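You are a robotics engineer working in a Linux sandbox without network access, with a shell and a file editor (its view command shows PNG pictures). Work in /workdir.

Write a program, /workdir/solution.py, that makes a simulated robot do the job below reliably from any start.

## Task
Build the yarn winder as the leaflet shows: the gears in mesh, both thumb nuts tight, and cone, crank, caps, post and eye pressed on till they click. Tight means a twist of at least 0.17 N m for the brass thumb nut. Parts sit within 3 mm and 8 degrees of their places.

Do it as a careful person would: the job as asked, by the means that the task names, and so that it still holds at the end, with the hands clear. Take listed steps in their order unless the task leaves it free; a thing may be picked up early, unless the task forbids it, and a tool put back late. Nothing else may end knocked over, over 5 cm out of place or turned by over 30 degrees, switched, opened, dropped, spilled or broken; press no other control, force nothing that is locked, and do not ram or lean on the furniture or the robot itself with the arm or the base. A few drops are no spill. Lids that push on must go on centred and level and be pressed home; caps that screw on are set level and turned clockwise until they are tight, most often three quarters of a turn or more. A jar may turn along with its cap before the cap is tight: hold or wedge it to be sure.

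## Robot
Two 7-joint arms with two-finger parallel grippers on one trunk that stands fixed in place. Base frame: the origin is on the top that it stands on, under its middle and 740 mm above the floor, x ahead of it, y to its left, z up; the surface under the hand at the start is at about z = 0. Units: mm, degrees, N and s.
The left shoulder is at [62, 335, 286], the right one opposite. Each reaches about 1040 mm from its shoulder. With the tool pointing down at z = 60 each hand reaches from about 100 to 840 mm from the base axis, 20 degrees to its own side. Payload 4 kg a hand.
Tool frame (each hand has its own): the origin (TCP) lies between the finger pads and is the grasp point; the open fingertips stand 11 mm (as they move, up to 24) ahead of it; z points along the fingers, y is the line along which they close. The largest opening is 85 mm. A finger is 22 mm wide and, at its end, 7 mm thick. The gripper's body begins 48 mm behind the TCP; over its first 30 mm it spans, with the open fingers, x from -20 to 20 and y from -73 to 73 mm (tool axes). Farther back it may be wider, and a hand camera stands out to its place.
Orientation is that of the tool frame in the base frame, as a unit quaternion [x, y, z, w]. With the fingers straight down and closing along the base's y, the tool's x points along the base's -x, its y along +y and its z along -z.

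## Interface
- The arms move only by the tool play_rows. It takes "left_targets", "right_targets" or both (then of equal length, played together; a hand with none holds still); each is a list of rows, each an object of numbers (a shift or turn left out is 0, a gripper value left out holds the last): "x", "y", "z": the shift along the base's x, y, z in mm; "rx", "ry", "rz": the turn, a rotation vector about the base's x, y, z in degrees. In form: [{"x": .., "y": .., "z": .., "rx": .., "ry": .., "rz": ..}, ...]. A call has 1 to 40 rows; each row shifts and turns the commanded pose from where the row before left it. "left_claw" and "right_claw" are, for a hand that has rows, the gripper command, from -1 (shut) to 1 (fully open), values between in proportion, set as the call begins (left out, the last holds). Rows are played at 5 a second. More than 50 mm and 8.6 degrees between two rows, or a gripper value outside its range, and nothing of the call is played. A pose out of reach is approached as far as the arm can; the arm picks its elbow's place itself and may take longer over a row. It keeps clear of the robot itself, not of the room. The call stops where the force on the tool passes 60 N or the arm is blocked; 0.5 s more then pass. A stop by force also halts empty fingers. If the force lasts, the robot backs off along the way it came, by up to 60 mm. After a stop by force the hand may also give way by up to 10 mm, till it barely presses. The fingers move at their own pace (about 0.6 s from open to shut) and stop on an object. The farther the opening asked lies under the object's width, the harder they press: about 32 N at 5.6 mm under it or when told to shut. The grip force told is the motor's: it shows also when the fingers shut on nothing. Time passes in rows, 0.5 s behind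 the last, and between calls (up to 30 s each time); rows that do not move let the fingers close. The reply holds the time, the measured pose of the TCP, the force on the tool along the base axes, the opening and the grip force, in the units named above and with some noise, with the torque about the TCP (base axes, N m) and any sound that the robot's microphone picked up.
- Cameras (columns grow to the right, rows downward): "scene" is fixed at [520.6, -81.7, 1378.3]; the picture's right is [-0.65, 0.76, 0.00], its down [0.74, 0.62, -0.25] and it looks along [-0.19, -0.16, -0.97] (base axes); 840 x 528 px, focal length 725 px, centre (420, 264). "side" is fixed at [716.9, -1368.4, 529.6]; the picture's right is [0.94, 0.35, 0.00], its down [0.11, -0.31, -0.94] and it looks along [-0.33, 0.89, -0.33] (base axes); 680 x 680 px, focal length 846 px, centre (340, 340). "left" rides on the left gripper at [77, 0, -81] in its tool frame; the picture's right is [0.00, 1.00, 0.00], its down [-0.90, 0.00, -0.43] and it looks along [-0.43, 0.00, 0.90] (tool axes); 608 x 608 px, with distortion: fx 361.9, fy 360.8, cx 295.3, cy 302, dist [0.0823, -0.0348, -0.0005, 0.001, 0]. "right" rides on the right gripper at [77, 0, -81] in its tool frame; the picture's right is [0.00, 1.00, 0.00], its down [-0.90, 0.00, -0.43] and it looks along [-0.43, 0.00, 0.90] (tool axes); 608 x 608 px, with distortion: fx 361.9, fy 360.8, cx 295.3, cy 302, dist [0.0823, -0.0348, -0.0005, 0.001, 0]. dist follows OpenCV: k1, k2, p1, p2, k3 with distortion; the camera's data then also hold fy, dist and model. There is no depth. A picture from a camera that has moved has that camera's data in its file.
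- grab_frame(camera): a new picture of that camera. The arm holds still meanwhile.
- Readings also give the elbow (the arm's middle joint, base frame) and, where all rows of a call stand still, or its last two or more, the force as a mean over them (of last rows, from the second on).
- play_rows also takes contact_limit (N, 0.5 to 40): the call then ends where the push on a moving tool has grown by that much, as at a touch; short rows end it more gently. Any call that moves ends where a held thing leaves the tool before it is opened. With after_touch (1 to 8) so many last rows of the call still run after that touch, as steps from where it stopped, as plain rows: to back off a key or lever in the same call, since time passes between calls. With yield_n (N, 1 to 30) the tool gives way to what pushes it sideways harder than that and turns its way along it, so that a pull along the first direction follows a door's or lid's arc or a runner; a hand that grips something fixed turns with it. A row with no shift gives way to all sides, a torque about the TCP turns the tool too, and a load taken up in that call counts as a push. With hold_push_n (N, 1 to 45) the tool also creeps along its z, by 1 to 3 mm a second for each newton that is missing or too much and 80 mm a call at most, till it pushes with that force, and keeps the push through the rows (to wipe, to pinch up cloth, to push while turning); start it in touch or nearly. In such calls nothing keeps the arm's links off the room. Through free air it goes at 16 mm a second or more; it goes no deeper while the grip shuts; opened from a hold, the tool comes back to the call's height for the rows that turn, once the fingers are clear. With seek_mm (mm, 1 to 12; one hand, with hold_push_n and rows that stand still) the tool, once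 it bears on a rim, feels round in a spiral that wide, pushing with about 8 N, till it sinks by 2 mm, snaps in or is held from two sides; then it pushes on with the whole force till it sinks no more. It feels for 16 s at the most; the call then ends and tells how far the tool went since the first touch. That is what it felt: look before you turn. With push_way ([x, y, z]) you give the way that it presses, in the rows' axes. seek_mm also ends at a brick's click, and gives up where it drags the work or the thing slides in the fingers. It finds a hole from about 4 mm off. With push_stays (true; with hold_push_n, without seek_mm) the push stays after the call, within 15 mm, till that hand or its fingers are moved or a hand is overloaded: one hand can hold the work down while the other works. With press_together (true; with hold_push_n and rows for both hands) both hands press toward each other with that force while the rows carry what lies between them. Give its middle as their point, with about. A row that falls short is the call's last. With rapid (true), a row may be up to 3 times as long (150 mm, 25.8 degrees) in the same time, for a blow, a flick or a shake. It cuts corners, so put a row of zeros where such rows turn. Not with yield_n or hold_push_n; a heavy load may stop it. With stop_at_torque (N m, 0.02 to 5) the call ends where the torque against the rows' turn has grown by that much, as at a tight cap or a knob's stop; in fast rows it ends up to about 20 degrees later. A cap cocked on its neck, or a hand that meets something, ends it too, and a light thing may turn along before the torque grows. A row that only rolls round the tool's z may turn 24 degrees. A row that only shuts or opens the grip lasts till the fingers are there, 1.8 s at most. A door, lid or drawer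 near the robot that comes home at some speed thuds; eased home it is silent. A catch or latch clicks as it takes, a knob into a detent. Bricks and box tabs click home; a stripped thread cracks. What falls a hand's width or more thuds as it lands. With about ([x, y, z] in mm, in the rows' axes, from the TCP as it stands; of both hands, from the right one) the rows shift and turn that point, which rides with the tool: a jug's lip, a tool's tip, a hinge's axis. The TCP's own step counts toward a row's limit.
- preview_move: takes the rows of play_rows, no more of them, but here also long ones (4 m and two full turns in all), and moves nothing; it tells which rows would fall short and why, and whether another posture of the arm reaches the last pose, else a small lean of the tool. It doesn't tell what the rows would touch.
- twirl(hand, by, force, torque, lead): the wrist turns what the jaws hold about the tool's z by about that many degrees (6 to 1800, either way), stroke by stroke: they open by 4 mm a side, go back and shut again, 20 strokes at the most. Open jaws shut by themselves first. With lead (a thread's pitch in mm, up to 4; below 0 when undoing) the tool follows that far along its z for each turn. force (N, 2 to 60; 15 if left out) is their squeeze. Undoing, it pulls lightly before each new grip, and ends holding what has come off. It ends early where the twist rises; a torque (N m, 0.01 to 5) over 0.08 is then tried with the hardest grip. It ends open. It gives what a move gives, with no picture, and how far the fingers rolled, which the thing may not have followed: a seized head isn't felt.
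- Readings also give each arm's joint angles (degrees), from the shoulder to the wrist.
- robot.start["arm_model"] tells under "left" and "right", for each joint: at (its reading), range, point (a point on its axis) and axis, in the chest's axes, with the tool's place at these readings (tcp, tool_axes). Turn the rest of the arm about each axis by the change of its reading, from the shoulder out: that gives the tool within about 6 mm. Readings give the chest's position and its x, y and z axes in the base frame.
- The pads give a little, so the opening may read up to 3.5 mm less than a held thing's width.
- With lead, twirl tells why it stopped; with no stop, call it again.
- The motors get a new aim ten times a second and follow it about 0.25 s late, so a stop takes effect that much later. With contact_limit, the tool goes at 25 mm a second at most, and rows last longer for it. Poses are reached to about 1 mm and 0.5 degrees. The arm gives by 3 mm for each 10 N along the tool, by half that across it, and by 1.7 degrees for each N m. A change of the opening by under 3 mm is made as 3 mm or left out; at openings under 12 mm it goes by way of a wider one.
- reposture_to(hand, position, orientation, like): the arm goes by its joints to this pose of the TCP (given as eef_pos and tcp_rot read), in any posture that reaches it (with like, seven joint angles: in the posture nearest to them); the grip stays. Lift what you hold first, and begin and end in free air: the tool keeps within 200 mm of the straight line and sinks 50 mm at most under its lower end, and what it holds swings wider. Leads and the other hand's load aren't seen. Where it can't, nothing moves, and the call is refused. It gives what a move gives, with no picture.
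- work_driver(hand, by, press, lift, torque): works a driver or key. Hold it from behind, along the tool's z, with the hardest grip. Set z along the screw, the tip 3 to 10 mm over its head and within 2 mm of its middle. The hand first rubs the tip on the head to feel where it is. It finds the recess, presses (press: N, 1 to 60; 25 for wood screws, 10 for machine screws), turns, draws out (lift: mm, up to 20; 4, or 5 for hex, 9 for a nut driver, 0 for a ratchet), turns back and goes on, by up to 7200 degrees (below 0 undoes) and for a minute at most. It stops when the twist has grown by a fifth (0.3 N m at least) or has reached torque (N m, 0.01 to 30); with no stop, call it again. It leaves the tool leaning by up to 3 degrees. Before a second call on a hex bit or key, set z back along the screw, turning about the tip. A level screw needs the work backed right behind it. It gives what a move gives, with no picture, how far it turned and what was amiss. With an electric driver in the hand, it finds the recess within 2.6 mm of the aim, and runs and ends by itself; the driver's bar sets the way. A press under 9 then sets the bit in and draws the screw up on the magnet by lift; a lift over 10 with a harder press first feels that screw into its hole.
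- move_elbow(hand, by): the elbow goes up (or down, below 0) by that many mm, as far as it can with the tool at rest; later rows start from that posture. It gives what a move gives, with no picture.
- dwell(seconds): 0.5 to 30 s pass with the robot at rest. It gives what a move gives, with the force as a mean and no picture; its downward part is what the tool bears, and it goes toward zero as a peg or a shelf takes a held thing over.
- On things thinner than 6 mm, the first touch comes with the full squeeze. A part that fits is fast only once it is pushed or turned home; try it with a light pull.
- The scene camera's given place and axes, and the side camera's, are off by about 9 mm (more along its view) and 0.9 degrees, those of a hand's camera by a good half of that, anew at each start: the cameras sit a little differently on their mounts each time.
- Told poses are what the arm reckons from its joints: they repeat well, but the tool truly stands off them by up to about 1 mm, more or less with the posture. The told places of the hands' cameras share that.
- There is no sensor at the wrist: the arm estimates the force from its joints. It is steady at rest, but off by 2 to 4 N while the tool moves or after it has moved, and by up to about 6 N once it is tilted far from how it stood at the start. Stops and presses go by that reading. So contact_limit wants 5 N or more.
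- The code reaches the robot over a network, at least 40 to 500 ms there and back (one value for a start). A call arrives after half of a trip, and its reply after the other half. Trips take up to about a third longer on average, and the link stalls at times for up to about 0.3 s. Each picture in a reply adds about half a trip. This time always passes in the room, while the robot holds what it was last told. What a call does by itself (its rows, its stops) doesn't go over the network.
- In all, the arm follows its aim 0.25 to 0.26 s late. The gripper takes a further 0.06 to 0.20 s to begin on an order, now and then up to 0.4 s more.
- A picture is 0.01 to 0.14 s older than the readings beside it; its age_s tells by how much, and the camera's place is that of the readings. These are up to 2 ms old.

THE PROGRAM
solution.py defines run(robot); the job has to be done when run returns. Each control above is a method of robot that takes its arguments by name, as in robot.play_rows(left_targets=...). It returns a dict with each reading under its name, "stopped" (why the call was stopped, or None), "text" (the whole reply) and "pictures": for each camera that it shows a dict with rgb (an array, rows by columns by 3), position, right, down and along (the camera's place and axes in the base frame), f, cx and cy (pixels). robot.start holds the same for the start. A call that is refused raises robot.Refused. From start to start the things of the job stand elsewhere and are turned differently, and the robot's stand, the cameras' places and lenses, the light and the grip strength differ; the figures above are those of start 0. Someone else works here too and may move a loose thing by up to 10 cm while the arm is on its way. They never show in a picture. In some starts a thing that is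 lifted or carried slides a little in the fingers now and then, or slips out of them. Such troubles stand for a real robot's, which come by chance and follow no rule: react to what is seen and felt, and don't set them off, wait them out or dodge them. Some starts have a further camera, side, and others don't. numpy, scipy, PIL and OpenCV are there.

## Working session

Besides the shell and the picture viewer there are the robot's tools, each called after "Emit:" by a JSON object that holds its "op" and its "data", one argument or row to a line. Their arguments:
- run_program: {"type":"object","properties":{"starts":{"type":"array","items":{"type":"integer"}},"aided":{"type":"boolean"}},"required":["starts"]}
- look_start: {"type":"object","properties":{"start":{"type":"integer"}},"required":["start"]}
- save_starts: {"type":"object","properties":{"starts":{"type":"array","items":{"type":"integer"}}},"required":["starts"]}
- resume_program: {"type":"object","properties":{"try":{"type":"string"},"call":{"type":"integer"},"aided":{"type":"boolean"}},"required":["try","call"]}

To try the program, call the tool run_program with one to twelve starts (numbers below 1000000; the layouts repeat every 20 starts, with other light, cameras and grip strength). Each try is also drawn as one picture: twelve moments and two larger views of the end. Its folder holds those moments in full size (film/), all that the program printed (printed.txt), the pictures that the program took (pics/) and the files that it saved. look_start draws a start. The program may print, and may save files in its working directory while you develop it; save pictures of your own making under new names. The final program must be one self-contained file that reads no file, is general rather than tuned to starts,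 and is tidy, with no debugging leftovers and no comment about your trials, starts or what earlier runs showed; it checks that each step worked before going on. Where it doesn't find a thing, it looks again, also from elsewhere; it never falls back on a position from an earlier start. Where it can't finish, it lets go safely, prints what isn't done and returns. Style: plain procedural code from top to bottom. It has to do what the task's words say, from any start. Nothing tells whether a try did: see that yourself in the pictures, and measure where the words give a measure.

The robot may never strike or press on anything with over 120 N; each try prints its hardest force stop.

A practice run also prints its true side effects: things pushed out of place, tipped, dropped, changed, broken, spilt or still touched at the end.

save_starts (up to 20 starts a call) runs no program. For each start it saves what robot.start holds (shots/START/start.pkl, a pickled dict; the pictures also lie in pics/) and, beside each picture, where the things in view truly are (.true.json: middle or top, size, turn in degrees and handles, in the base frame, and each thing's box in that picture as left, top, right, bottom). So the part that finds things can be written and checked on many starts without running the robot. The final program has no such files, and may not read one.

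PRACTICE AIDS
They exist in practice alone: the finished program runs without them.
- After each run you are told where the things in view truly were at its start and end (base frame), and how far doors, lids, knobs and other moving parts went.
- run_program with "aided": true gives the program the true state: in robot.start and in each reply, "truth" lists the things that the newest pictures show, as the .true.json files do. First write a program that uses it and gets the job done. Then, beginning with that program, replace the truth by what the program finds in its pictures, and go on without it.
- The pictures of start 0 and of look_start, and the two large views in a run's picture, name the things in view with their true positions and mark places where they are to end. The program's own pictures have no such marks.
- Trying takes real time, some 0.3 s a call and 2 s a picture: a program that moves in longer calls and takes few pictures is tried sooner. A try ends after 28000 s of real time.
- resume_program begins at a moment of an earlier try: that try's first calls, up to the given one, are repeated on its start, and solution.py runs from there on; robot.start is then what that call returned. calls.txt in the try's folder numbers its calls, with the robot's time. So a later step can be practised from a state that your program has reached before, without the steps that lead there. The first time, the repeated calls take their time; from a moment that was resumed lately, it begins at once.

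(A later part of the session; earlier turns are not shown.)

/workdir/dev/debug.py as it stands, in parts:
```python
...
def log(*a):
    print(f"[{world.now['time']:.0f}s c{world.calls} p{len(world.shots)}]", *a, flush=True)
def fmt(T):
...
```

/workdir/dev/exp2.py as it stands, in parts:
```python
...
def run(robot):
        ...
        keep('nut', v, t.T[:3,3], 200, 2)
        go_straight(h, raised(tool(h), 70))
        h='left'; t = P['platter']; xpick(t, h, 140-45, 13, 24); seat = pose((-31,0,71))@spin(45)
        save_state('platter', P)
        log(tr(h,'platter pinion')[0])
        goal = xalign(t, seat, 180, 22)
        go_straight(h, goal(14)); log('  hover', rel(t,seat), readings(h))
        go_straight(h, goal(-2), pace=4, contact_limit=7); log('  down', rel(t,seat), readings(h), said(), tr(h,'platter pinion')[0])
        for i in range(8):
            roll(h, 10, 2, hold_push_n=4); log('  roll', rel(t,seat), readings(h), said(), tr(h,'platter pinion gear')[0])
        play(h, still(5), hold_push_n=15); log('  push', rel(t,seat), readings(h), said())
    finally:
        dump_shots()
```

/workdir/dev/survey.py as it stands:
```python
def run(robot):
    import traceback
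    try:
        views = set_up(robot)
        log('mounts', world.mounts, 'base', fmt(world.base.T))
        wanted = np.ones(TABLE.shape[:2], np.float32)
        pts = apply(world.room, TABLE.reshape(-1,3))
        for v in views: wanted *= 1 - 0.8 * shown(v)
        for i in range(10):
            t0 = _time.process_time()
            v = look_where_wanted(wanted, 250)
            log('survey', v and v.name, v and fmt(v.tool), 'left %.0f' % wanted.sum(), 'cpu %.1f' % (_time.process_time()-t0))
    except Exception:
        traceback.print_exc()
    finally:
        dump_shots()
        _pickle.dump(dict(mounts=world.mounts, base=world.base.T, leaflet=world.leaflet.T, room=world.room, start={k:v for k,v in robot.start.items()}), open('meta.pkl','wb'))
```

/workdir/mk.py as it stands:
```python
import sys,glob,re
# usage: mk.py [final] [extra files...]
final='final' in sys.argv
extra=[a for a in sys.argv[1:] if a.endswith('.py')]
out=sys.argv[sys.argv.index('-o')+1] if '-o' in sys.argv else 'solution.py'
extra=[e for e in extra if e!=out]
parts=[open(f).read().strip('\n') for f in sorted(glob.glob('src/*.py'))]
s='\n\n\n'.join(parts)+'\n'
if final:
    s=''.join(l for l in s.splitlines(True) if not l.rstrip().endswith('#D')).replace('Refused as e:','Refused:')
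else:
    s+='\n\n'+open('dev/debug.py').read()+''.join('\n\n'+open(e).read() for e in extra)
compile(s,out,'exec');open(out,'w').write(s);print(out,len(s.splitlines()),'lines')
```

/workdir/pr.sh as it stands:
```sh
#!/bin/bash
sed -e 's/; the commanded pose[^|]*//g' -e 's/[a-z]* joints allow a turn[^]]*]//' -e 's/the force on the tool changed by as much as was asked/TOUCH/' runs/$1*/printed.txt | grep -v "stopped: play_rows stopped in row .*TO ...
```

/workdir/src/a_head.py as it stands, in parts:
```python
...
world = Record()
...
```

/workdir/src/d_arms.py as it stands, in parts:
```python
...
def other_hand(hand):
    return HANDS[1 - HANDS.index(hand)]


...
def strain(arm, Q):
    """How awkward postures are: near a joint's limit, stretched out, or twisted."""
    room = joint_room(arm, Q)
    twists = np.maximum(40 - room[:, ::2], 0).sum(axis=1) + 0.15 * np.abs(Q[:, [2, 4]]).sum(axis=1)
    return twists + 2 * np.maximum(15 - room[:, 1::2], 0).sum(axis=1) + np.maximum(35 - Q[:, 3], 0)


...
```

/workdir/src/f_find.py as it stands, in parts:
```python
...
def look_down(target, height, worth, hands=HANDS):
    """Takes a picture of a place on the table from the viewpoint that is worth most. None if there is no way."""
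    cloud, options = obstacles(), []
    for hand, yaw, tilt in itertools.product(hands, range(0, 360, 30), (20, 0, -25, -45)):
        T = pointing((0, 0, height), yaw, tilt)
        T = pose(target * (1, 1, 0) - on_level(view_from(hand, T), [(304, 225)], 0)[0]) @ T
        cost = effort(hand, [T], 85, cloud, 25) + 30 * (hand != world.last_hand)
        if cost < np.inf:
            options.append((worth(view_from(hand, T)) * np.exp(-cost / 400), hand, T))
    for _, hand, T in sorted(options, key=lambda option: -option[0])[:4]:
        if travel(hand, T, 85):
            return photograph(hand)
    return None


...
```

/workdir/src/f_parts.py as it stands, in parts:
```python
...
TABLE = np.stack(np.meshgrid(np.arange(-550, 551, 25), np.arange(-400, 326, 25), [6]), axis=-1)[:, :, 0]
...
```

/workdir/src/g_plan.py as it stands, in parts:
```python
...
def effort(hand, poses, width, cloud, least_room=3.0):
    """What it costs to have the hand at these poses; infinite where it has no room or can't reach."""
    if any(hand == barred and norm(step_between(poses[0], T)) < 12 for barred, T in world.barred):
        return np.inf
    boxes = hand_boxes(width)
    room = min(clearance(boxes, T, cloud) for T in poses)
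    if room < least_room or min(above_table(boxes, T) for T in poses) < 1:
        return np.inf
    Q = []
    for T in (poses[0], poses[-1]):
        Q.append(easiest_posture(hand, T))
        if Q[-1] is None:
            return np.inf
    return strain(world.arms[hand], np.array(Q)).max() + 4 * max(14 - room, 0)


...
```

Emit:
{"op": "run_program", "data": {
  "starts": [0,10],
  "aided": true
}}

```text
start 0: the program ran to its end; ended at 225 s after 110 calls; force stops 0; side effects: none; picture: runs/019_start0/film.png
truly, at the start (base frame, mm): brass bush middle [347.0, 6.0, 14.0], turned -51.0 degrees; brass bush middle [363.0, -344.0, 14.0], turned 101.0 degrees; brass bush middle [230.0, 14.0, 14.0], turned -82.0 degrees; blue pinion middle [-12.0, -147.0, 33.0], turned 175.0 degrees; white double gear middle [97.0, -190.0, 19.0], turned -158.0 degrees; green drive gear middle [539.0, -344.0, 33.0], turned 144.0 degrees; black spacer middle [323.0, -246.0, 16.0], turned -54.0 degrees; black spacer middle [337.0, -309.0, 16.0], turned -49.0 degrees; grey bridge plate middle [419.0, -94.0, 16.0], turned -45.0 degrees; white crank grip middle [688.0, -274.0, 12.0], turned -165.0 degrees; blue platter middle [165.0, -108.0, 14.0], turned 43.0 degrees; brass thumb nut middle [500.0, -243.0, 7.0], turned 120.0 degrees; brass thumb nut middle [662.0, -333.0, 7.0], turned 62.0 degrees; purple crank middle [463.0, -528.0, 12.0], turned 83.0 degrees; black end cap middle [615.0, -319.0, 7.0], turned 58.0 degrees; white yarn cone middle [128.0, -11.0, 17.0], turned -145.0 degrees
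truly, at the end (base frame, mm): brass bush middle [347.0, 6.0, 14.0], turned -51.0 degrees; brass bush middle [363.0, -344.0, 14.0], turned 101.0 degrees; brass bush middle [230.0, 14.0, 14.0], turned -82.0 degrees; blue pinion middle [-12.0, -147.0, 33.0], turned 175.0 degrees; white double gear middle [97.0, -190.0, 19.0], turned -158.0 degrees; green drive gear middle [539.0, -344.0, 33.0], turned 144.0 degrees; black spacer middle [323.0, -246.0, 16.0], turned -54.0 degrees; black spacer middle [337.0, -309.0, 16.0], turned -49.0 degrees; grey bridge plate middle [419.0, -94.0, 16.0], turned -45.0 degrees; white crank grip middle [688.0, -274.0, 12.0], turned -165.0 degrees; blue platter middle [165.0, -108.0, 14.0], turned 43.0 degrees; brass thumb nut middle [500.0, -243.0, 7.0], turned 120.0 degrees; brass thumb nut middle [662.0, -333.0, 7.0], turned 62.0 degrees; purple crank middle [463.0, -528.0, 12.0], turned 83.0 degrees; black end cap middle [615.0, -319.0, 7.0], turned 58.0 degrees; white yarn cone middle [128.0, -11.0, 17.0], turned -145.0 degrees
y 15.0 mm and 8.0 degrees; another posture of the arm reaches the last pose)
[157s c67 p12]    reposture right [  94.   24.   -2.   95.   48.   74. -115.]
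[172s c70 p13] survey right (238.0,111.5,250.5) yaw -0.3 lean 135.0 left 257 cpu 1.9
[175s c73 p13]    preview: right hand would fall short: row 5, 6, 7, 8, 9, 10, 11, 12, 13, 14, 15, 16, 17, 18, 19, 20, 21, 22 (row 5: the arm would meet the other arm; short by 20.0 mm and 8.0 degrees; another posture of the arm reaches the last pose)
[175s c74 p13]    preview: right hand would fall short: row 8, 9, 10, 11, 12, 13, 14, 15, 16, 17, 18, 19, 20, 21, 22, 23, 24, 26, 27 (row 8: the arm would meet the other arm; short by 21.0 mm and 8.0 degrees; another posture of the arm reaches the last pose)
[175s c75 p13]    preview: right hand would fall short: row 5, 6, 7, 8, 9, 10, 11, 12, 13, 14, 15 (row 5: the arm would meet the other arm; short by 13.0 mm and 4.0 degrees; another posture of the arm reaches the last pose)
[175s c76 p13]    preview: right hand would fall short: row 5, 6, 7, 8, 9, 10, 11, 12, 13, 14 (row 5: the arm would meet the other arm; short by 17.0 mm and 6.0 degrees; another posture of the arm reaches the last pose)
[178s c78 p13]    reposture right [  6.  47.  -1.  42. -22. 100. 110.]
[191s c81 p14] survey right (610.7,-142.7,249.5) yaw 120.0 lean 155.0 left 246 cpu 1.8
[200s c83 p15] survey right (-146.6,-441.1,249.8) yaw 30.0 lean 134.9 left 211 cpu 0.6
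[203s c86 p15]    preview: right hand would fall short: row 31, 32, 33, 34, 35, 36, 37, 38, 39 (row 31: the arm would meet the other arm; short by 16.0 mm and 1.0 degrees; another posture of the arm reaches the last pose)
[203s c87 p15]    preview: right hand would fall short: row 31, 32, 33, 34, 35, 36, 37, 38 (row 31: the arm would meet the other arm; short by 26.0 mm and 2.0 degrees; another posture of the arm reaches the last pose)
[203s c88 p15]    preview: right hand would fall short: row 30, 31, 32, 33, 34, 35, 36, 37, 38, 39, 40 (row 30: the arm would meet the other arm; short by 23.0 mm and 2.0 degrees; another posture of the arm reaches the last pose)
[203s c89 p15]    preview: right hand would fall short: row 31, 32, 33, 34, 35, 36, 37, 38, 39, 40 (row 31: the arm would meet the other arm; short by 43.0 mm and 3.0 degrees; another posture of the arm reaches the last pose)
[205s c91 p15]    reposture right [  71.   38.   -1.   59.   25.   89. -104.]
[225s c94 p16] survey right (352.7,145.8,249.9) yaw -30.1 lean 155.1 left 198 cpu 1.7

start 10: the program ran to its end; ended at 197 s after 64 calls; force stops 0; side effects: none; picture: runs/019_start10/film.png
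truly, at the start (base frame, mm): brass bush middle [192.0, 194.0, 14.0], turned 54.0 degrees; brass bush middle [179.0, 390.0, 14.0], turned -9.0 degrees; brass bush middle [86.0, 167.0, 14.0], turned -118.0 degrees; blue pinion middle [409.0, 538.0, 33.0], turned 12.0 degrees; white double gear middle [221.0, 470.0, 19.0], turned -91.0 degrees; green drive gear middle [252.0, -59.0, 33.0], turned 31.0 degrees; black spacer middle [104.0, -1.0, 16.0], turned -148.0 degrees; black spacer middle [254.0, 389.0, 16.0], turned 74.0 degrees; grey bridge plate middle [380.0, 187.0, 16.0], turned -90.0 degrees; white crank grip middle [415.0, 348.0, 12.0], turned -93.0 degrees; blue platter middle [331.0, 536.0, 14.0], turned 166.0 degrees; brass thumb nut middle [288.0, -149.0, 7.0], turned 21.0 degrees; brass thumb nut middle [488.0, -157.0, 7.0], turned -81.0 degrees; purple crank middle [202.0, -137.0, 12.0], turned 162.0 degrees; black end cap middle [338.0, 61.0, 7.0], turned -41.0 degrees; white yarn cone middle [69.0, 504.0, 17.0], turned 118.0 degrees
truly, at the end (base frame, mm): brass bush middle [192.0, 194.0, 14.0], turned 54.0 degrees; brass bush middle [179.0, 390.0, 14.0], turned -9.0 degrees; brass bush middle [86.0, 167.0, 14.0], turned -118.0 degrees; blue pinion middle [409.0, 538.0, 33.0], turned 12.0 degrees; white double gear middle [221.0, 470.0, 19.0], turned -91.0 degrees; green drive gear middle [252.0, -59.0, 33.0], turned 31.0 degrees; black spacer middle [104.0, -1.0, 16.0], turned -148.0 degrees; black spacer middle [254.0, 389.0, 16.0], turned 74.0 degrees; grey bridge plate middle [380.0, 187.0, 16.0], turned -90.0 degrees; white crank grip middle [415.0, 348.0, 12.0], turned -93.0 degrees; blue platter middle [331.0, 536.0, 14.0], turned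 166.0 degrees; brass thumb nut middle [288.0, -149.0, 7.0], turned 21.0 degrees; brass thumb nut middle [488.0, -157.0, 7.0], turned -81.0 degrees; purple crank middle [202.0, -137.0, 12.0], turned 162.0 degrees; black end cap middle [338.0, 61.0, 7.0], turned -41.0 degrees; white yarn cone middle [69.0, 504.0, 17.0], turned 118.0 degrees
[0s c0 p0] base spotted 0.9718916 (252.0,200.0,0.0) yaw -90.0 lean 0.0
[23s c5 p1] calib view right (232.4,216.3,135.0) yaw -30.0 lean 179.8 fill 0.94 [20.  0.  0.  0.  0. -3.]
[34s c7 p2] calib view right (277.0,195.3,134.8) yaw -179.8 lean 179.6 fill 0.96 [16. -8.  0.  0.  0.  0.]
[42s c9 p3] calib view right (205.0,129.4,135.2) yaw 59.8 lean 154.9 fill 0.94 [12.  0.  0.  0.  0.  0.]
[42s c9 p3] fit base right 3 [17.37 -4.96 -0.35  0.    0.   -0.93] [ 4.55  3.16 -1.74  0.45 -0.14  0.93] 0.67
[63s c13 p4] calib view left (290.3,187.9,134.7) yaw -29.9 lean 160.3 fill 0.94 [6.63 4.96 0.35 0.   0.   3.93]
[72s c15 p5] calib view left (345.2,233.4,135.5) yaw -150.1 lean 155.0 fill 0.95 [ 2.63 -7.04  0.35  0.    0.    0.93]
[80s c17 p6] calib view left (264.6,110.1,135.3) yaw 90.0 lean 155.1 fill 0.96 [-5.37  0.96  0.35  0.    0.    0.93]
[80s c17 p6] fit base left 3 [ 0.45  0.64 -0.05  0.    0.    0.32] [ 4.    2.44 -1.73  0.04  0.28  0.85] 0.71
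[80s c17 p6] leaflet (-12.0,181.0,0.0) yaw 2.0 lean 0.0 (-12.2,181.7,-0.0) yaw 1.6 lean 0.0 0.69
[80s c17 p6] mounts {'right': array([ 4.55,  3.16, -1.74,  0.45, -0.14,  0.93]), 'left': array([ 4.  ,  2.44, -1.73,  0.04,  0.28,  0.85])} base (269.8,195.7,-0.4) yaw -90.6 lean 0.0
[92s c21 p7] survey left (169.5,-192.0,249.2) yaw 179.8 lean 155.0 left 841 cpu 1.0
[101s c23 p8] survey left (294.5,583.2,250.4) yaw 0.5 lean 154.8 left 624 cpu 0.8
[110s c25 p9] survey left (390.9,-124.2,250.1) yaw 29.6 lean 155.2 left 499 cpu 1.4
[120s c27 p10] survey left (-34.7,614.8,250.7) yaw 150.3 lean 179.8 left 378 cpu 1.1
[130s c29 p11] survey left (425.5,411.8,249.7) yaw -59.9 lean 134.9 left 354 cpu 0.7
[139s c31 p12] survey left (-150.8,138.3,249.6) yaw 149.9 lean 160.1 left 290 cpu 0.7
[144s c33 p12]    reposture left [  26.   26.    2.   75.   -1.   80. -114.]
[144s c33 p12]    refused it found no way there; nothing moved
[144s c33 p12]    reposture right [ 45.  50.  -1.  30.   1. 100.  45.]
[156s c36 p13] survey right (505.7,119.2,250.1) yaw 90.1 lean 179.8 left 265 cpu 2.1
[166s c38 p14] survey left (451.9,510.7,250.4) yaw -60.0 lean 134.8 left 239 cpu 0.5
[183s c42 p15] survey left (420.0,-38.3,249.9) yaw 60.1 lean 135.0 left 228 cpu 1.9
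[186s c44 p15]    reposture left [ -83.   38.   64.   91.  -11.  111. -146.]
[196s c47 p16] survey left (-72.1,545.2,250.0) yaw -60.1 lean 134.7 left 196 cpu 0.6
```

```bash
cd /workdir && cat runs/019_start0/printed.txt | cut -c1-260 | head -70; ls runs/019_start0 runs/018* 
```

```text
[0s c0 p0] base spotted 0.97441703 (324.0,-164.0,0.0) yaw -45.0 lean 0.0
[16s c4 p1] calib view right (340.0,-148.4,134.7) yaw 29.9 lean 159.9 fill 0.97 [8. 0. 0. 0. 0. 0.]
[24s c6 p2] calib view right (330.6,-79.1,135.3) yaw -89.9 lean 154.9 fill 0.97 [12.  0.  0.  0.  0.  0.]
[34s c8 p3] calib view right (394.1,-212.1,135.1) yaw 150.1 lean 155.0 fill 0.95 [12. -4.  0.  0.  0.  0.]
[34s c8 p3] fit base right 3 [11.18 -1.41 -0.4   0.    0.   -0.15] [ 2.16  0.78 -2.88  0.33 -0.02 -0.04] 0.75
[52s c13 p4] calib view left (318.9,-185.7,135.2) yaw 59.8 lean 179.7 fill 0.95 [-3.18  1.41  0.4   0.    0.    0.15]
[62s c15 p5] calib view left (361.2,-156.2,135.1) yaw -149.9 lean 179.6 fill 0.95 [ 0.82 -2.59  0.4   0.    0.    0.15]
[67s c17 p6] calib view left (296.5,-88.8,135.4) yaw -60.1 lean 154.9 fill 0.97 [0.82 1.41 0.4  0.   0.   0.15]
[67s c17 p6] fit base left 3 [-1.15 -0.99 -0.35  0.    0.    0.03] [ 3.81  2.62 -1.77  0.5  -0.2   0.35] 0.73
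[67s c17 p6] leaflet (-4.0,177.0,0.0) yaw -2.0 lean 0.0 (-4.3,176.4,0.0) yaw -2.3 lean 0.0 0.69
[67s c17 p6] mounts {'right': array([ 2.16,  0.78, -2.88,  0.33, -0.02, -0.04]), 'left': array([ 3.81,  2.62, -1.77,  0.5 , -0.2 ,  0.35])} base (334.0,-166.4,-0.8) yaw -45.1 lean 0.0
[77s c19 p7] survey right (587.7,-388.0,249.3) yaw 30.0 lean 155.1 left 794 cpu 0.5
[81s c22 p7]    preview: right hand would fall short: row 11, 12, 13, 14, 15, 16, 17, 18, 19 (row 11: the arm would meet the other arm; short by 4.0 mm and 0.0 degrees; another posture of the arm reaches the last pose)
[81s c23 p7]    preview: right hand would fall short: row 12, 13, 14, 15, 16, 17, 18, 19, 20, 21, 22 (row 12: the arm would meet the other arm; short by 41.0 mm and 1.0 degrees; another posture of the arm reaches the last pose)
[81s c24 p7]    preview: right hand would fall short: row 13, 14, 15, 16, 17, 18, 19, 20 (row 13: the arm would meet the other arm; short by 39.0 mm and 1.0 degrees; another posture of the arm reaches the last pose)
[81s c25 p7]    preview: right hand would fall short: row 16, 17, 18, 19, 20, 21, 22, 23, 24, 25, 26 (row 16: the arm would meet the other arm; short by 30.0 mm and 0.0 degrees; another posture of the arm reaches the last pose)
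[84s c27 p7]    reposture right [101.  19.  -2.  90.  27.  66. -83.]
[93s c30 p8] survey right (76.4,160.1,250.2) yaw 29.9 lean 155.0 left 605 cpu 2.0
[96s c32 p8]    reposture right [127. -31. -12. 132.   2.  54. -19.]
[102s c35 p9] survey right (-95.1,-176.2,250.5) yaw 119.8 lean 154.9 left 475 cpu 1.4
[112s c39 p10] survey right (414.1,-661.8,249.8) yaw -90.0 lean 179.6 left 333 cpu 1.5
[112s c40 p10]    preview: right hand would fall short: row 18, 19, 20, 21, 22, 23, 24 (row 18: the arm would meet the other arm; short by 30.0 mm and 3.0 degrees; another posture of the arm reaches the last pose)
[112s c41 p10]    preview: right hand would fall short: row 17, 18, 19, 20, 21, 22, 23 (row 17: the arm would meet the other arm; short by 10.0 mm and 1.0 degrees; another posture of the arm reaches the last pose)
[112s c42 p10]    preview: right hand would fall short: row 19, 20, 21, 22, 23, 24, 25, 26 (row 19: the arm would meet the other arm; short by 9.0 mm and 1.0 degrees; another posture of the arm reaches the last pose)
[112s c43 p10]    preview: right hand would fall short: row 19, 20, 21, 22, 23, 24, 25 (row 19: the arm would meet the other arm; short by 33.0 mm and 3.0 degrees; another posture of the arm reaches the last pose)
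[115s c45 p10]    reposture right [  81.   41.   -1.   65.   42.   94. -117.]
[125s c48 p11] survey right (326.5,132.6,249.3) yaw -30.1 lean 134.8 left 308 cpu 1.3
[127s c51 p11]    preview: right hand would fall short: row 4, 5, 6, 7, 8, 9, 10, 11, 12, 13, 14, 15, 16, 17, 18, 19, 20, 21, 22, 23, 24, 26, 27 (row 4: the arm would meet the other arm; short by 12.0 mm and 4.0 degrees; another posture of the arm reaches the 
[127s c52 p11]    preview: right hand would fall short: row 4, 5, 6, 7, 8, 9, 10, 11, 12, 13, 14, 15, 16, 17, 18, 19, 20, 21, 22, 23, 24 (row 4: the arm would meet the other arm; short by 11.0 mm and 3.0 degrees; another posture of the arm reaches the last pos
[127s c53 p11]    preview: right hand would fall short: row 5, 6, 7, 8, 9, 10, 11, 12, 13, 14, 15, 16, 17, 18, 19, 20, 21, 22, 23, 24, 25, 26, 27 (row 5: the arm would meet the other arm; short by 12.0 mm and 4.0 degrees; another posture of the arm reaches the
[127s c54 p11]    preview: right hand would fall short: row 5, 6, 7, 8, 9, 10, 11, 12, 13, 14, 15, 16, 17, 18, 19, 20, 21, 22, 23, 24, 25, 26, 27 (row 5: the arm would meet the other arm; short by 12.0 mm and 4.0 degrees; another posture of the arm reaches the
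[130s c56 p11]    reposture right [-19.  35.  -2.  75. -41.  87. 117.]
[151s c59 p12] survey right (571.1,-281.8,249.8) yaw 90.4 lean 135.0 left 280 cpu 1.5
[154s c62 p12]    preview: right hand would fall short: row 12, 13, 14, 15, 16, 17, 18, 19, 20, 21, 22, 23 (row 12: the arm would meet the other arm; short by 15.0 mm and 8.0 degrees; another posture of the arm reaches the last pose)
[154s c63 p12]    preview: right hand would fall short: row 14, 15, 16, 17, 18, 19, 20, 21, 22, 23, 24, 25, 27, 28 (row 14: the arm would meet the other arm; short by 6.0 mm and 2.0 degrees; another posture of the arm reaches the last pose)
[154s c64 p12]    preview: right hand would fall short: row 17, 18, 19, 20, 21, 22, 23, 24, 25, 26, 28, 29, 30, 31 (row 17: the arm would meet the other arm; short by 20.0 mm and 8.0 degrees; another posture of the arm reaches the last pose)
[154s c65 p12]    preview: right hand would fall short: row 12, 13, 14, 15, 16, 17, 18, 19, 20, 21, 22, 23 (row 12: the arm would meet the other arm; short by 15.0 mm and 8.0 degrees; another posture of the arm reaches the last pose)
[157s c67 p12]    reposture right [  94.   24.   -2.   95.   48.   74. -115.]
[172s c70 p13] survey right (238.0,111.5,250.5) yaw -0.3 lean 135.0 left 257 cpu 1.9
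[175s c73 p13]    preview: right hand would fall short: row 5, 6, 7, 8, 9, 10, 11, 12, 13, 14, 15, 16, 17, 18, 19, 20, 21, 22 (row 5: the arm would meet the other arm; short by 20.0 mm and 8.0 degrees; another posture of the arm reaches the last pose)
[175s c74 p13]    preview: right hand would fall short: row 8, 9, 10, 11, 12, 13, 14, 15, 16, 17, 18, 19, 20, 21, 22, 23, 24, 26, 27 (row 8: the arm would meet the other arm; short by 21.0 mm and 8.0 degrees; another posture of the arm reaches the last pose)
[175s c75 p13]    preview: right hand would fall short: row 5, 6, 7, 8, 9, 10, 11, 12, 13, 14, 15 (row 5: the arm would meet the other arm; short by 13.0 mm and 4.0 degrees; another posture of the arm reaches the last pose)
[175s c76 p13]    preview: right hand would fall short: row 5, 6, 7, 8, 9, 10, 11, 12, 13, 14 (row 5: the arm would meet the other arm; short by 17.0 mm and 6.0 degrees; another posture of the arm reaches the last pose)
[178s c78 p13]    reposture right [  6.  47.  -1.  42. -22. 100. 110.]
[191s c81 p14] survey right (610.7,-142.7,249.5) yaw 120.0 lean 155.0 left 246 cpu 1.8
[200s c83 p15] survey right (-146.6,-441.1,249.8) yaw 30.0 lean 134.9 left 211 cpu 0.6
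[203s c86 p15]    preview: right hand would fall short: row 31, 32, 33, 34, 35, 36, 37, 38, 39 (row 31: the arm would meet the other arm; short by 16.0 mm and 1.0 degrees; another posture of the arm reaches the last pose)
[203s c87 p15]    preview: right hand would fall short: row 31, 32, 33, 34, 35, 36, 37, 38 (row 31: the arm would meet the other arm; short by 26.0 mm and 2.0 degrees; another posture of the arm reaches the last pose)
[203s c88 p15]    preview: right hand would fall short: row 30, 31, 32, 33, 34, 35, 36, 37, 38, 39, 40 (row 30: the arm would meet the other arm; short by 23.0 mm and 2.0 degrees; another posture of the arm reaches the last pose)
[203s c89 p15]    preview: right hand would fall short: row 31, 32, 33, 34, 35, 36, 37, 38, 39, 40 (row 31: the arm would meet the other arm; short by 43.0 mm and 3.0 degrees; another posture of the arm reaches the last pose)
[205s c91 p15]    reposture right [  71.   38.   -1.   59.   25.   89. -104.]
[225s c94 p16] survey right (352.7,145.8,249.9) yaw -30.1 lean 155.1 left 198 cpu 1.7
runs/019_start0:
calls.txt
film
film.png
meta.pkl
o003_calib.jpg
o006_calib.jpg
pics
printed.txt
shots.pkl
solution.pyls: cannot access 'runs/018*': No such file or directory
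```

View /workdir/runs/019_start0/film.png

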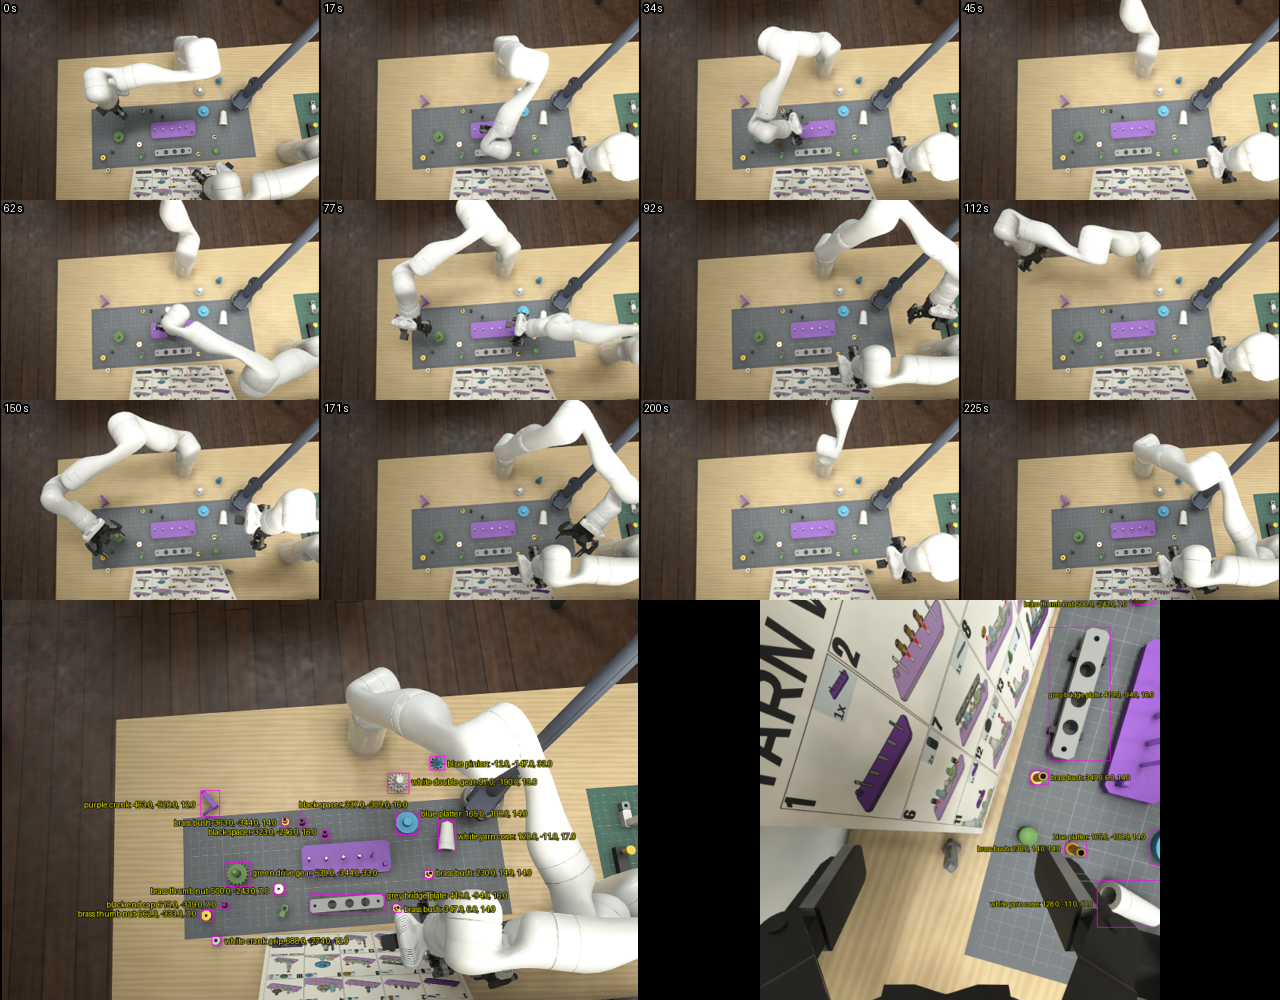

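```bash
cd /workdir && python3 - <<'EOF'
import re
s=open('src/g_plan.py').read()
s=s.replace("""    return strain(world.arms[hand], np.array(Q)).max() + 4 * max(14 - room, 0)
""","""    crowding = max(430 - norm(poses[0][:2, 3] - world.arms[other_hand(hand)].shoulder[:2]), 0)
    return strain(world.arms[hand], np.array(Q)).max() + 4 * max(14 - room, 0) + 0.7 * crowding
""")
open('src/g_plan.py','w').write(s)
s=open('src/f_find.py').read()
s=s.replace("np.exp(-cost / 400)","np.exp(-cost / 250)")
open('src/f_find.py','w').write(s)
s=open('dev/survey.py').read()
s=s.replace("range(10)","range(8)").replace("        for v in views: wanted","        wanted *= np.float32(np.clip((520-np.abs(TABLE[...,0]))/80,.1,1)*np.clip((TABLE[...,1]+400)/80,.1,1)*np.clip((320-TABLE[...,1])/80,.1,1)*np.where((np.abs(TABLE[...,0])<200)&(TABLE[...,1]>170),0,1))\n        for v in views: wanted")
s=s.replace("    import traceback\n","    import traceback\n    globals()['QUIET']=True\n")
open('dev/survey.py','w').write(s)
s=open('dev/debug.py').read()
s=s.replace("""    print(f"[{world.now['time']:.0f}s c{world.calls} p{len(world.shots)}]", *a, flush=True)""","""    with open('log.txt','a') as f: print(f"[{world.now['time']:.0f}s c{world.calls} p{len(world.shots)}]", *a, file=f)""")
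open('dev/debug.py','w').write(s)
EOF
sed -i 's#runs/$1\*/printed.txt#runs/$1*/log.txt#; s#| grep -v#| sed -E "s/row ([0-9]+)(, [0-9]+)+/row \\1../" | grep -v#' pr.sh; cat pr.sh; python3 mk.py dev/survey.py
```

```text
#!/bin/bash
sed -e 's/; the commanded pose[^|]*//g' -e 's/[a-z]* joints allow a turn[^]]*]//' -e 's/the force on the tool changed by as much as was asked/TOUCH/' runs/$1*/log.txt | sed -E "s/row ([0-9]+)(, [0-9]+)+/row \1../" | grep -v "stopped: play_rows stopped in row .*TOUCH" | cut -c1-${W:-240}
solution.py 1419 lines
```

Emit:
{"op": "run_program", "data": {
  "starts": [1,2,3,4,5,6],
  "aided": true
}}

```text
start 1: the program ran to its end; ended at 197 s after 186 calls; force stops 0; side effects: none; picture: runs/020_start1/film.png
truly, at the start (base frame, mm): brass bush middle [169.0, -232.0, 14.0], turned 3.0 degrees; brass bush middle [145.0, -536.0, 14.0], turned 143.0 degrees; brass bush middle [327.0, -211.0, 14.0], turned 24.0 degrees; blue pinion middle [486.0, -52.0, 33.0], turned -115.0 degrees; white double gear middle [161.0, -66.0, 19.0], turned 67.0 degrees; green drive gear middle [297.0, -526.0, 33.0], turned -59.0 degrees; black spacer middle [141.0, -188.0, 16.0], turned 76.0 degrees; black spacer middle [379.0, -562.0, 16.0], turned 147.0 degrees; grey bridge plate middle [433.0, -364.0, 16.0], turned -88.0 degrees; white crank grip middle [329.0, -639.0, 12.0], turned -80.0 degrees; blue platter middle [259.0, -91.0, 14.0], turned 2.0 degrees; brass thumb nut middle [187.0, -466.0, 7.0], turned 155.0 degrees; brass thumb nut middle [177.0, -732.0, 7.0], turned -73.0 degrees; purple crank middle [141.0, -600.0, 12.0], turned 130.0 degrees; black end cap middle [387.0, -434.0, 7.0], turned 53.0 degrees; white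 yarn cone middle [416.0, -170.0, 17.0], turned 152.0 degrees
truly, at the end (base frame, mm): brass bush middle [169.0, -232.0, 14.0], turned 3.0 degrees; brass bush middle [145.0, -536.0, 14.0], turned 143.0 degrees; brass bush middle [327.0, -211.0, 14.0], turned 24.0 degrees; blue pinion middle [486.0, -52.0, 33.0], turned -115.0 degrees; white double gear middle [161.0, -66.0, 19.0], turned 67.0 degrees; green drive gear middle [297.0, -526.0, 33.0], turned -59.0 degrees; black spacer middle [141.0, -188.0, 16.0], turned 76.0 degrees; black spacer middle [379.0, -562.0, 16.0], turned 147.0 degrees; grey bridge plate middle [433.0, -364.0, 16.0], turned -88.0 degrees; white crank grip middle [329.0, -639.0, 12.0], turned -80.0 degrees; blue platter middle [259.0, -91.0, 14.0], turned 2.0 degrees; brass thumb nut middle [187.0, -466.0, 7.0], turned 155.0 degrees; brass thumb nut middle [177.0, -732.0, 7.0], turned -73.0 degrees; purple crank middle [141.0, -600.0, 12.0], turned 130.0 degrees; black end cap middle [387.0, -434.0, 7.0], turned 53.0 degrees; white yarn cone middle [416.0, -170.0, 17.0], turned 152.0 degrees

start 2: the program ran to its end; ended at 131 s after 206 calls; force stops 0; side effects: none; picture: runs/020_start2/film.png
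truly, at the start (base frame, mm): brass bush middle [441.0, -88.0, 14.0], turned -58.0 degrees; brass bush middle [303.0, -36.0, 14.0], turned 154.0 degrees; brass bush middle [148.0, -42.0, 14.0], turned -22.0 degrees; blue pinion middle [357.0, -39.0, 33.0], turned 148.0 degrees; white double gear middle [452.0, 143.0, 19.0], turned 12.0 degrees; green drive gear middle [505.0, -604.0, 33.0], turned -51.0 degrees; black spacer middle [219.0, -40.0, 16.0], turned 114.0 degrees; black spacer middle [227.0, -473.0, 16.0], turned 146.0 degrees; grey bridge plate middle [480.0, -213.0, 16.0], turned -90.0 degrees; white crank grip middle [438.0, -155.0, 12.0], turned -18.0 degrees; blue platter middle [200.0, 63.0, 14.0], turned -155.0 degrees; brass thumb nut middle [427.0, -353.0, 7.0], turned -14.0 degrees; brass thumb nut middle [287.0, -577.0, 7.0], turned -89.0 degrees; purple crank middle [90.0, -449.0, 12.0], turned 125.0 degrees; black end cap middle [317.0, -353.0, 7.0], turned -101.0 degrees; white yarn cone middle [623.0, 63.0, 17.0], turned 174.0 degrees
truly, at the end (base frame, mm): brass bush middle [441.0, -88.0, 14.0], turned -58.0 degrees; brass bush middle [303.0, -36.0, 14.0], turned 154.0 degrees; brass bush middle [148.0, -42.0, 14.0], turned -22.0 degrees; blue pinion middle [357.0, -39.0, 33.0], turned 148.0 degrees; white double gear middle [452.0, 143.0, 19.0], turned 12.0 degrees; green drive gear middle [505.0, -604.0, 33.0], turned -51.0 degrees; black spacer middle [219.0, -40.0, 16.0], turned 114.0 degrees; black spacer middle [227.0, -473.0, 16.0], turned 146.0 degrees; grey bridge plate middle [480.0, -213.0, 16.0], turned -90.0 degrees; white crank grip middle [438.0, -155.0, 12.0], turned -18.0 degrees; blue platter middle [200.0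, 63.0, 14.0], turned -155.0 degrees; brass thumb nut middle [427.0, -353.0, 7.0], turned -14.0 degrees; brass thumb nut middle [287.0, -577.0, 7.0], turned -89.0 degrees; purple crank middle [90.0, -449.0, 12.0], turned 125.0 degrees; black end cap middle [317.0, -353.0, 7.0], turned -101.0 degrees; white yarn cone middle [623.0, 63.0, 17.0], turned 174.0 degrees
Traceback (most recent call last):
  File "solution.py", line 1405, in run
    views = set_up(robot)
  File "solution.py", line 941, in set_up
    views += calibrate(second, True)
             ~~~~~~~~~^^^^^^^^^^^^^^
  File "solution.py", line 901, in calibrate
    raise Setback(f"the {hand} camera could not be checked on the base")
<run_path>.Setback: the left camera could not be checked on the base

start 3: the program ran to its end; ended at 146 s after 53 calls; force stops 0; side effects: none; picture: runs/020_start3/film.png
truly, at the start (base frame, mm): brass bush middle [447.0, 6.0, 14.0], turned 105.0 degrees; brass bush middle [332.0, 182.0, 14.0], turned 28.0 degrees; brass bush middle [222.0, 84.0, 14.0], turned -12.0 degrees; blue pinion middle [464.0, 102.0, 33.0], turned 129.0 degrees; white double gear middle [157.0, 109.0, 19.0], turned 161.0 degrees; green drive gear middle [346.0, -354.0, 33.0], turned -4.0 degrees; black spacer middle [175.0, -10.0, 16.0], turned -176.0 degrees; black spacer middle [339.0, -452.0, 16.0], turned -48.0 degrees; grey bridge plate middle [486.0, -115.0, 16.0], turned -90.0 degrees; white crank grip middle [202.0, -174.0, 12.0], turned -114.0 degrees; blue platter middle [410.0, 222.0, 14.0], turned -130.0 degrees; brass thumb nut middle [501.0, -447.0, 7.0], turned -179.0 degrees; brass thumb nut middle [437.0, -289.0, 7.0], turned 140.0 degrees; purple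 crank middle [600.0, -381.0, 12.0], turned -45.0 degrees; black end cap middle [431.0, -447.0, 7.0], turned 44.0 degrees; white yarn cone middle [575.0, 181.0, 17.0], turned -178.0 degrees
truly, at the end (base frame, mm): brass bush middle [447.0, 6.0, 14.0], turned 105.0 degrees; brass bush middle [332.0, 182.0, 14.0], turned 28.0 degrees; brass bush middle [222.0, 84.0, 14.0], turned -12.0 degrees; blue pinion middle [464.0, 102.0, 33.0], turned 129.0 degrees; white double gear middle [157.0, 109.0, 19.0], turned 161.0 degrees; green drive gear middle [346.0, -354.0, 33.0], turned -4.0 degrees; black spacer middle [175.0, -10.0, 16.0], turned -176.0 degrees; black spacer middle [339.0, -452.0, 16.0], turned -48.0 degrees; grey bridge plate middle [486.0, -115.0, 16.0], turned -90.0 degrees; white crank grip middle [202.0, -174.0, 12.0], turned -114.0 degrees; blue platter middle [410.0, 222.0, 14.0], turned -130.0 degrees; brass thumb nut middle [501.0, -447.0, 7.0], turned -179.0 degrees; brass thumb nut middle [437.0, -289.0, 7.0], turned 140.0 degrees; purple crank middle [600.0, -381.0, 12.0], turned -45.0 degrees; black end cap middle [431.0, -447.0, 7.0], turned 44.0 degrees; white yarn cone middle [575.0, 181.0, 17.0], turned -178.0 degrees

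start 4: the program ran to its end; ended at 136 s after 48 calls; force stops 0; side effects: none; picture: runs/020_start4/film.png
truly, at the start (base frame, mm): brass bush middle [459.0, -26.0, 14.0], turned 157.0 degrees; brass bush middle [284.0, -284.0, 14.0], turned -152.0 degrees; brass bush middle [284.0, -454.0, 14.0], turned -90.0 degrees; blue pinion middle [261.0, 107.0, 33.0], turned -87.0 degrees; white double gear middle [501.0, 144.0, 19.0], turned 116.0 degrees; green drive gear middle [183.0, -531.0, 33.0], turned -36.0 degrees; black spacer middle [219.0, -137.0, 16.0], turned 8.0 degrees; black spacer middle [292.0, -140.0, 16.0], turned 111.0 degrees; grey bridge plate middle [480.0, -213.0, 16.0], turned -90.0 degrees; white crank grip middle [447.0, -544.0, 12.0], turned 48.0 degrees; blue platter middle [275.0, 9.0, 14.0], turned -49.0 degrees; brass thumb nut middle [156.0, -414.0, 7.0], turned -24.0 degrees; brass thumb nut middle [386.0, -488.0, 7.0], turned 44.0 degrees; purple crank middle [389.0, -372.0, 12.0], turned 93.0 degrees; black end cap middle [454.0, -348.0, 7.0], turned 5.0 degrees; white yarn cone middle [130.0, 7.0, 17.0], turned -89.0 degrees
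truly, at the end (base frame, mm): brass bush middle [459.0, -26.0, 14.0], turned 157.0 degrees; brass bush middle [284.0, -284.0, 14.0], turned -152.0 degrees; brass bush middle [284.0, -454.0, 14.0], turned -90.0 degrees; blue pinion middle [261.0, 107.0, 33.0], turned -87.0 degrees; white double gear middle [501.0, 144.0, 19.0], turned 116.0 degrees; green drive gear middle [183.0, -531.0, 33.0], turned -36.0 degrees; black spacer middle [219.0, -137.0, 16.0], turned 8.0 degrees; black spacer middle [292.0, -140.0, 16.0], turned 111.0 degrees; grey bridge plate middle [480.0, -213.0, 16.0], turned -90.0 degrees; white crank grip middle [447.0, -544.0, 12.0], turned 48.0 degrees; blue platter middle [275.0, 9.0, 14.0], turned -49.0 degrees; brass thumb nut middle [156.0, -414.0, 7.0], turned -24.0 degrees; brass thumb nut middle [386.0, -488.0, 7.0], turned 44.0 degrees; purple crank middle [389.0, -372.0, 12.0], turned 93.0 degrees; black end cap middle [454.0, -348.0, 7.0], turned 5.0 degrees; white yarn cone middle [130.0, 7.0, 17.0], turned -89.0 degrees

start 5: the program ran to its end; ended at 162 s after 54 calls; force stops 0; side effects: none; picture: runs/020_start5/film.png
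truly, at the start (base frame, mm): brass bush middle [399.0, 106.0, 14.0], turned 11.0 degrees; brass bush middle [398.0, -86.0, 14.0], turned 47.0 degrees; brass bush middle [159.0, -417.0, 14.0], turned -72.0 degrees; blue pinion middle [233.0, -229.0, 33.0], turned 139.0 degrees; white double gear middle [111.0, -96.0, 19.0], turned 70.0 degrees; green drive gear middle [185.0, -331.0, 33.0], turned -102.0 degrees; black spacer middle [344.0, -499.0, 16.0], turned -105.0 degrees; black spacer middle [249.0, -386.0, 16.0], turned -108.0 degrees; grey bridge plate middle [430.0, -263.0, 16.0], turned -90.0 degrees; white crank grip middle [138.0, -476.0, 12.0], turned 19.0 degrees; blue platter middle [486.0, 104.0, 14.0], turned -48.0 degrees; brass thumb nut middle [92.0, -425.0, 7.0], turned 60.0 degrees; brass thumb nut middle [274.0, -554.0, 7.0], turned -168.0 degrees; purple crank middle [361.0, -433.0, 12.0], turned -75.0 degrees; black end cap middle [406.0, -692.0, 7.0], turned 47.0 degrees; white yarn cone middle [296.0, -89.0, 17.0], turned -130.0 degrees
truly, at the end (base frame, mm): brass bush middle [399.0, 106.0, 14.0], turned 11.0 degrees; brass bush middle [398.0, -86.0, 14.0], turned 47.0 degrees; brass bush middle [159.0, -417.0, 14.0], turned -72.0 degrees; blue pinion middle [233.0, -229.0, 33.0], turned 139.0 degrees; white double gear middle [111.0, -96.0, 19.0], turned 70.0 degrees; green drive gear middle [185.0, -331.0, 33.0], turned -102.0 degrees; black spacer middle [344.0, -499.0, 16.0], turned -105.0 degrees; black spacer middle [249.0, -386.0, 16.0], turned -108.0 degrees; grey bridge plate middle [430.0, -263.0, 16.0], turned -90.0 degrees; white crank grip middle [138.0, -476.0, 12.0], turned 19.0 degrees; blue platter middle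 [486.0, 104.0, 14.0], turned -48.0 degrees; brass thumb nut middle [92.0, -425.0, 7.0], turned 60.0 degrees; brass thumb nut middle [274.0, -554.0, 7.0], turned -168.0 degrees; purple crank middle [361.0, -433.0, 12.0], turned -75.0 degrees; black end cap middle [406.0, -692.0, 7.0], turned 47.0 degrees; white yarn cone middle [296.0, -89.0, 17.0], turned -130.0 degrees

start 6: the program ran to its end; ended at 155 s after 55 calls; force stops 0; side effects: none; picture: runs/020_start6/film.png
truly, at the start (base frame, mm): brass bush middle [356.0, 210.0, 14.0], turned 24.0 degrees; brass bush middle [81.0, -218.0, 14.0], turned -174.0 degrees; brass bush middle [337.0, -296.0, 14.0], turned 17.0 degrees; blue pinion middle [514.0, 114.0, 33.0], turned 55.0 degrees; white double gear middle [94.0, 171.0, 19.0], turned -89.0 degrees; green drive gear middle [240.0, -534.0, 33.0], turned 176.0 degrees; black spacer middle [177.0, -245.0, 16.0], turned 122.0 degrees; black spacer middle [249.0, -467.0, 16.0], turned -142.0 degrees; grey bridge plate middle [430.0, -163.0, 16.0], turned -90.0 degrees; white crank grip middle [237.0, -195.0, 12.0], turned 39.0 degrees; blue platter middle [259.0, 46.0, 14.0], turned 142.0 degrees; brass thumb nut middle [379.0, -569.0, 7.0], turned -95.0 degrees; brass thumb nut middle [191.0, -116.0, 7.0], turned 158.0 degrees; purple crank middle [416.0, -404.0, 12.0], turned -2.0 degrees; black end cap middle [469.0, -446.0, 7.0], turned -141.0 degrees; white yarn cone middle [446.0, -5.0, 17.0], turned 18.0 degrees
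truly, at the end (base frame, mm): brass bush middle [356.0, 210.0, 14.0], turned 24.0 degrees; brass bush middle [81.0, -218.0, 14.0], turned -174.0 degrees; brass bush middle [337.0, -296.0, 14.0], turned 17.0 degrees; blue pinion middle [514.0, 114.0, 33.0], turned 55.0 degrees; white double gear middle [94.0, 171.0, 19.0], turned -89.0 degrees; green drive gear middle [240.0, -534.0, 33.0], turned 176.0 degrees; black spacer middle [177.0, -245.0, 16.0], turned 122.0 degrees; black spacer middle [249.0, -467.0, 16.0], turned -142.0 degrees; grey bridge plate middle [430.0, -163.0, 16.0], turned -90.0 degrees; white crank grip middle [237.0, -195.0, 12.0], turned 39.0 degrees; blue platter middle [259.0, 46.0, 14.0], turned 142.0 degrees; brass thumb nut middle [379.0, -569.0, 7.0], turned -95.0 degrees; brass thumb nut middle [191.0, -116.0, 7.0], turned 158.0 degrees; purple crank middle [416.0, -404.0, 12.0], turned -2.0 degrees; black end cap middle [469.0, -446.0, 7.0], turned -141.0 degrees; white yarn cone middle [446.0, -5.0, 17.0], turned 18.0 degrees
```

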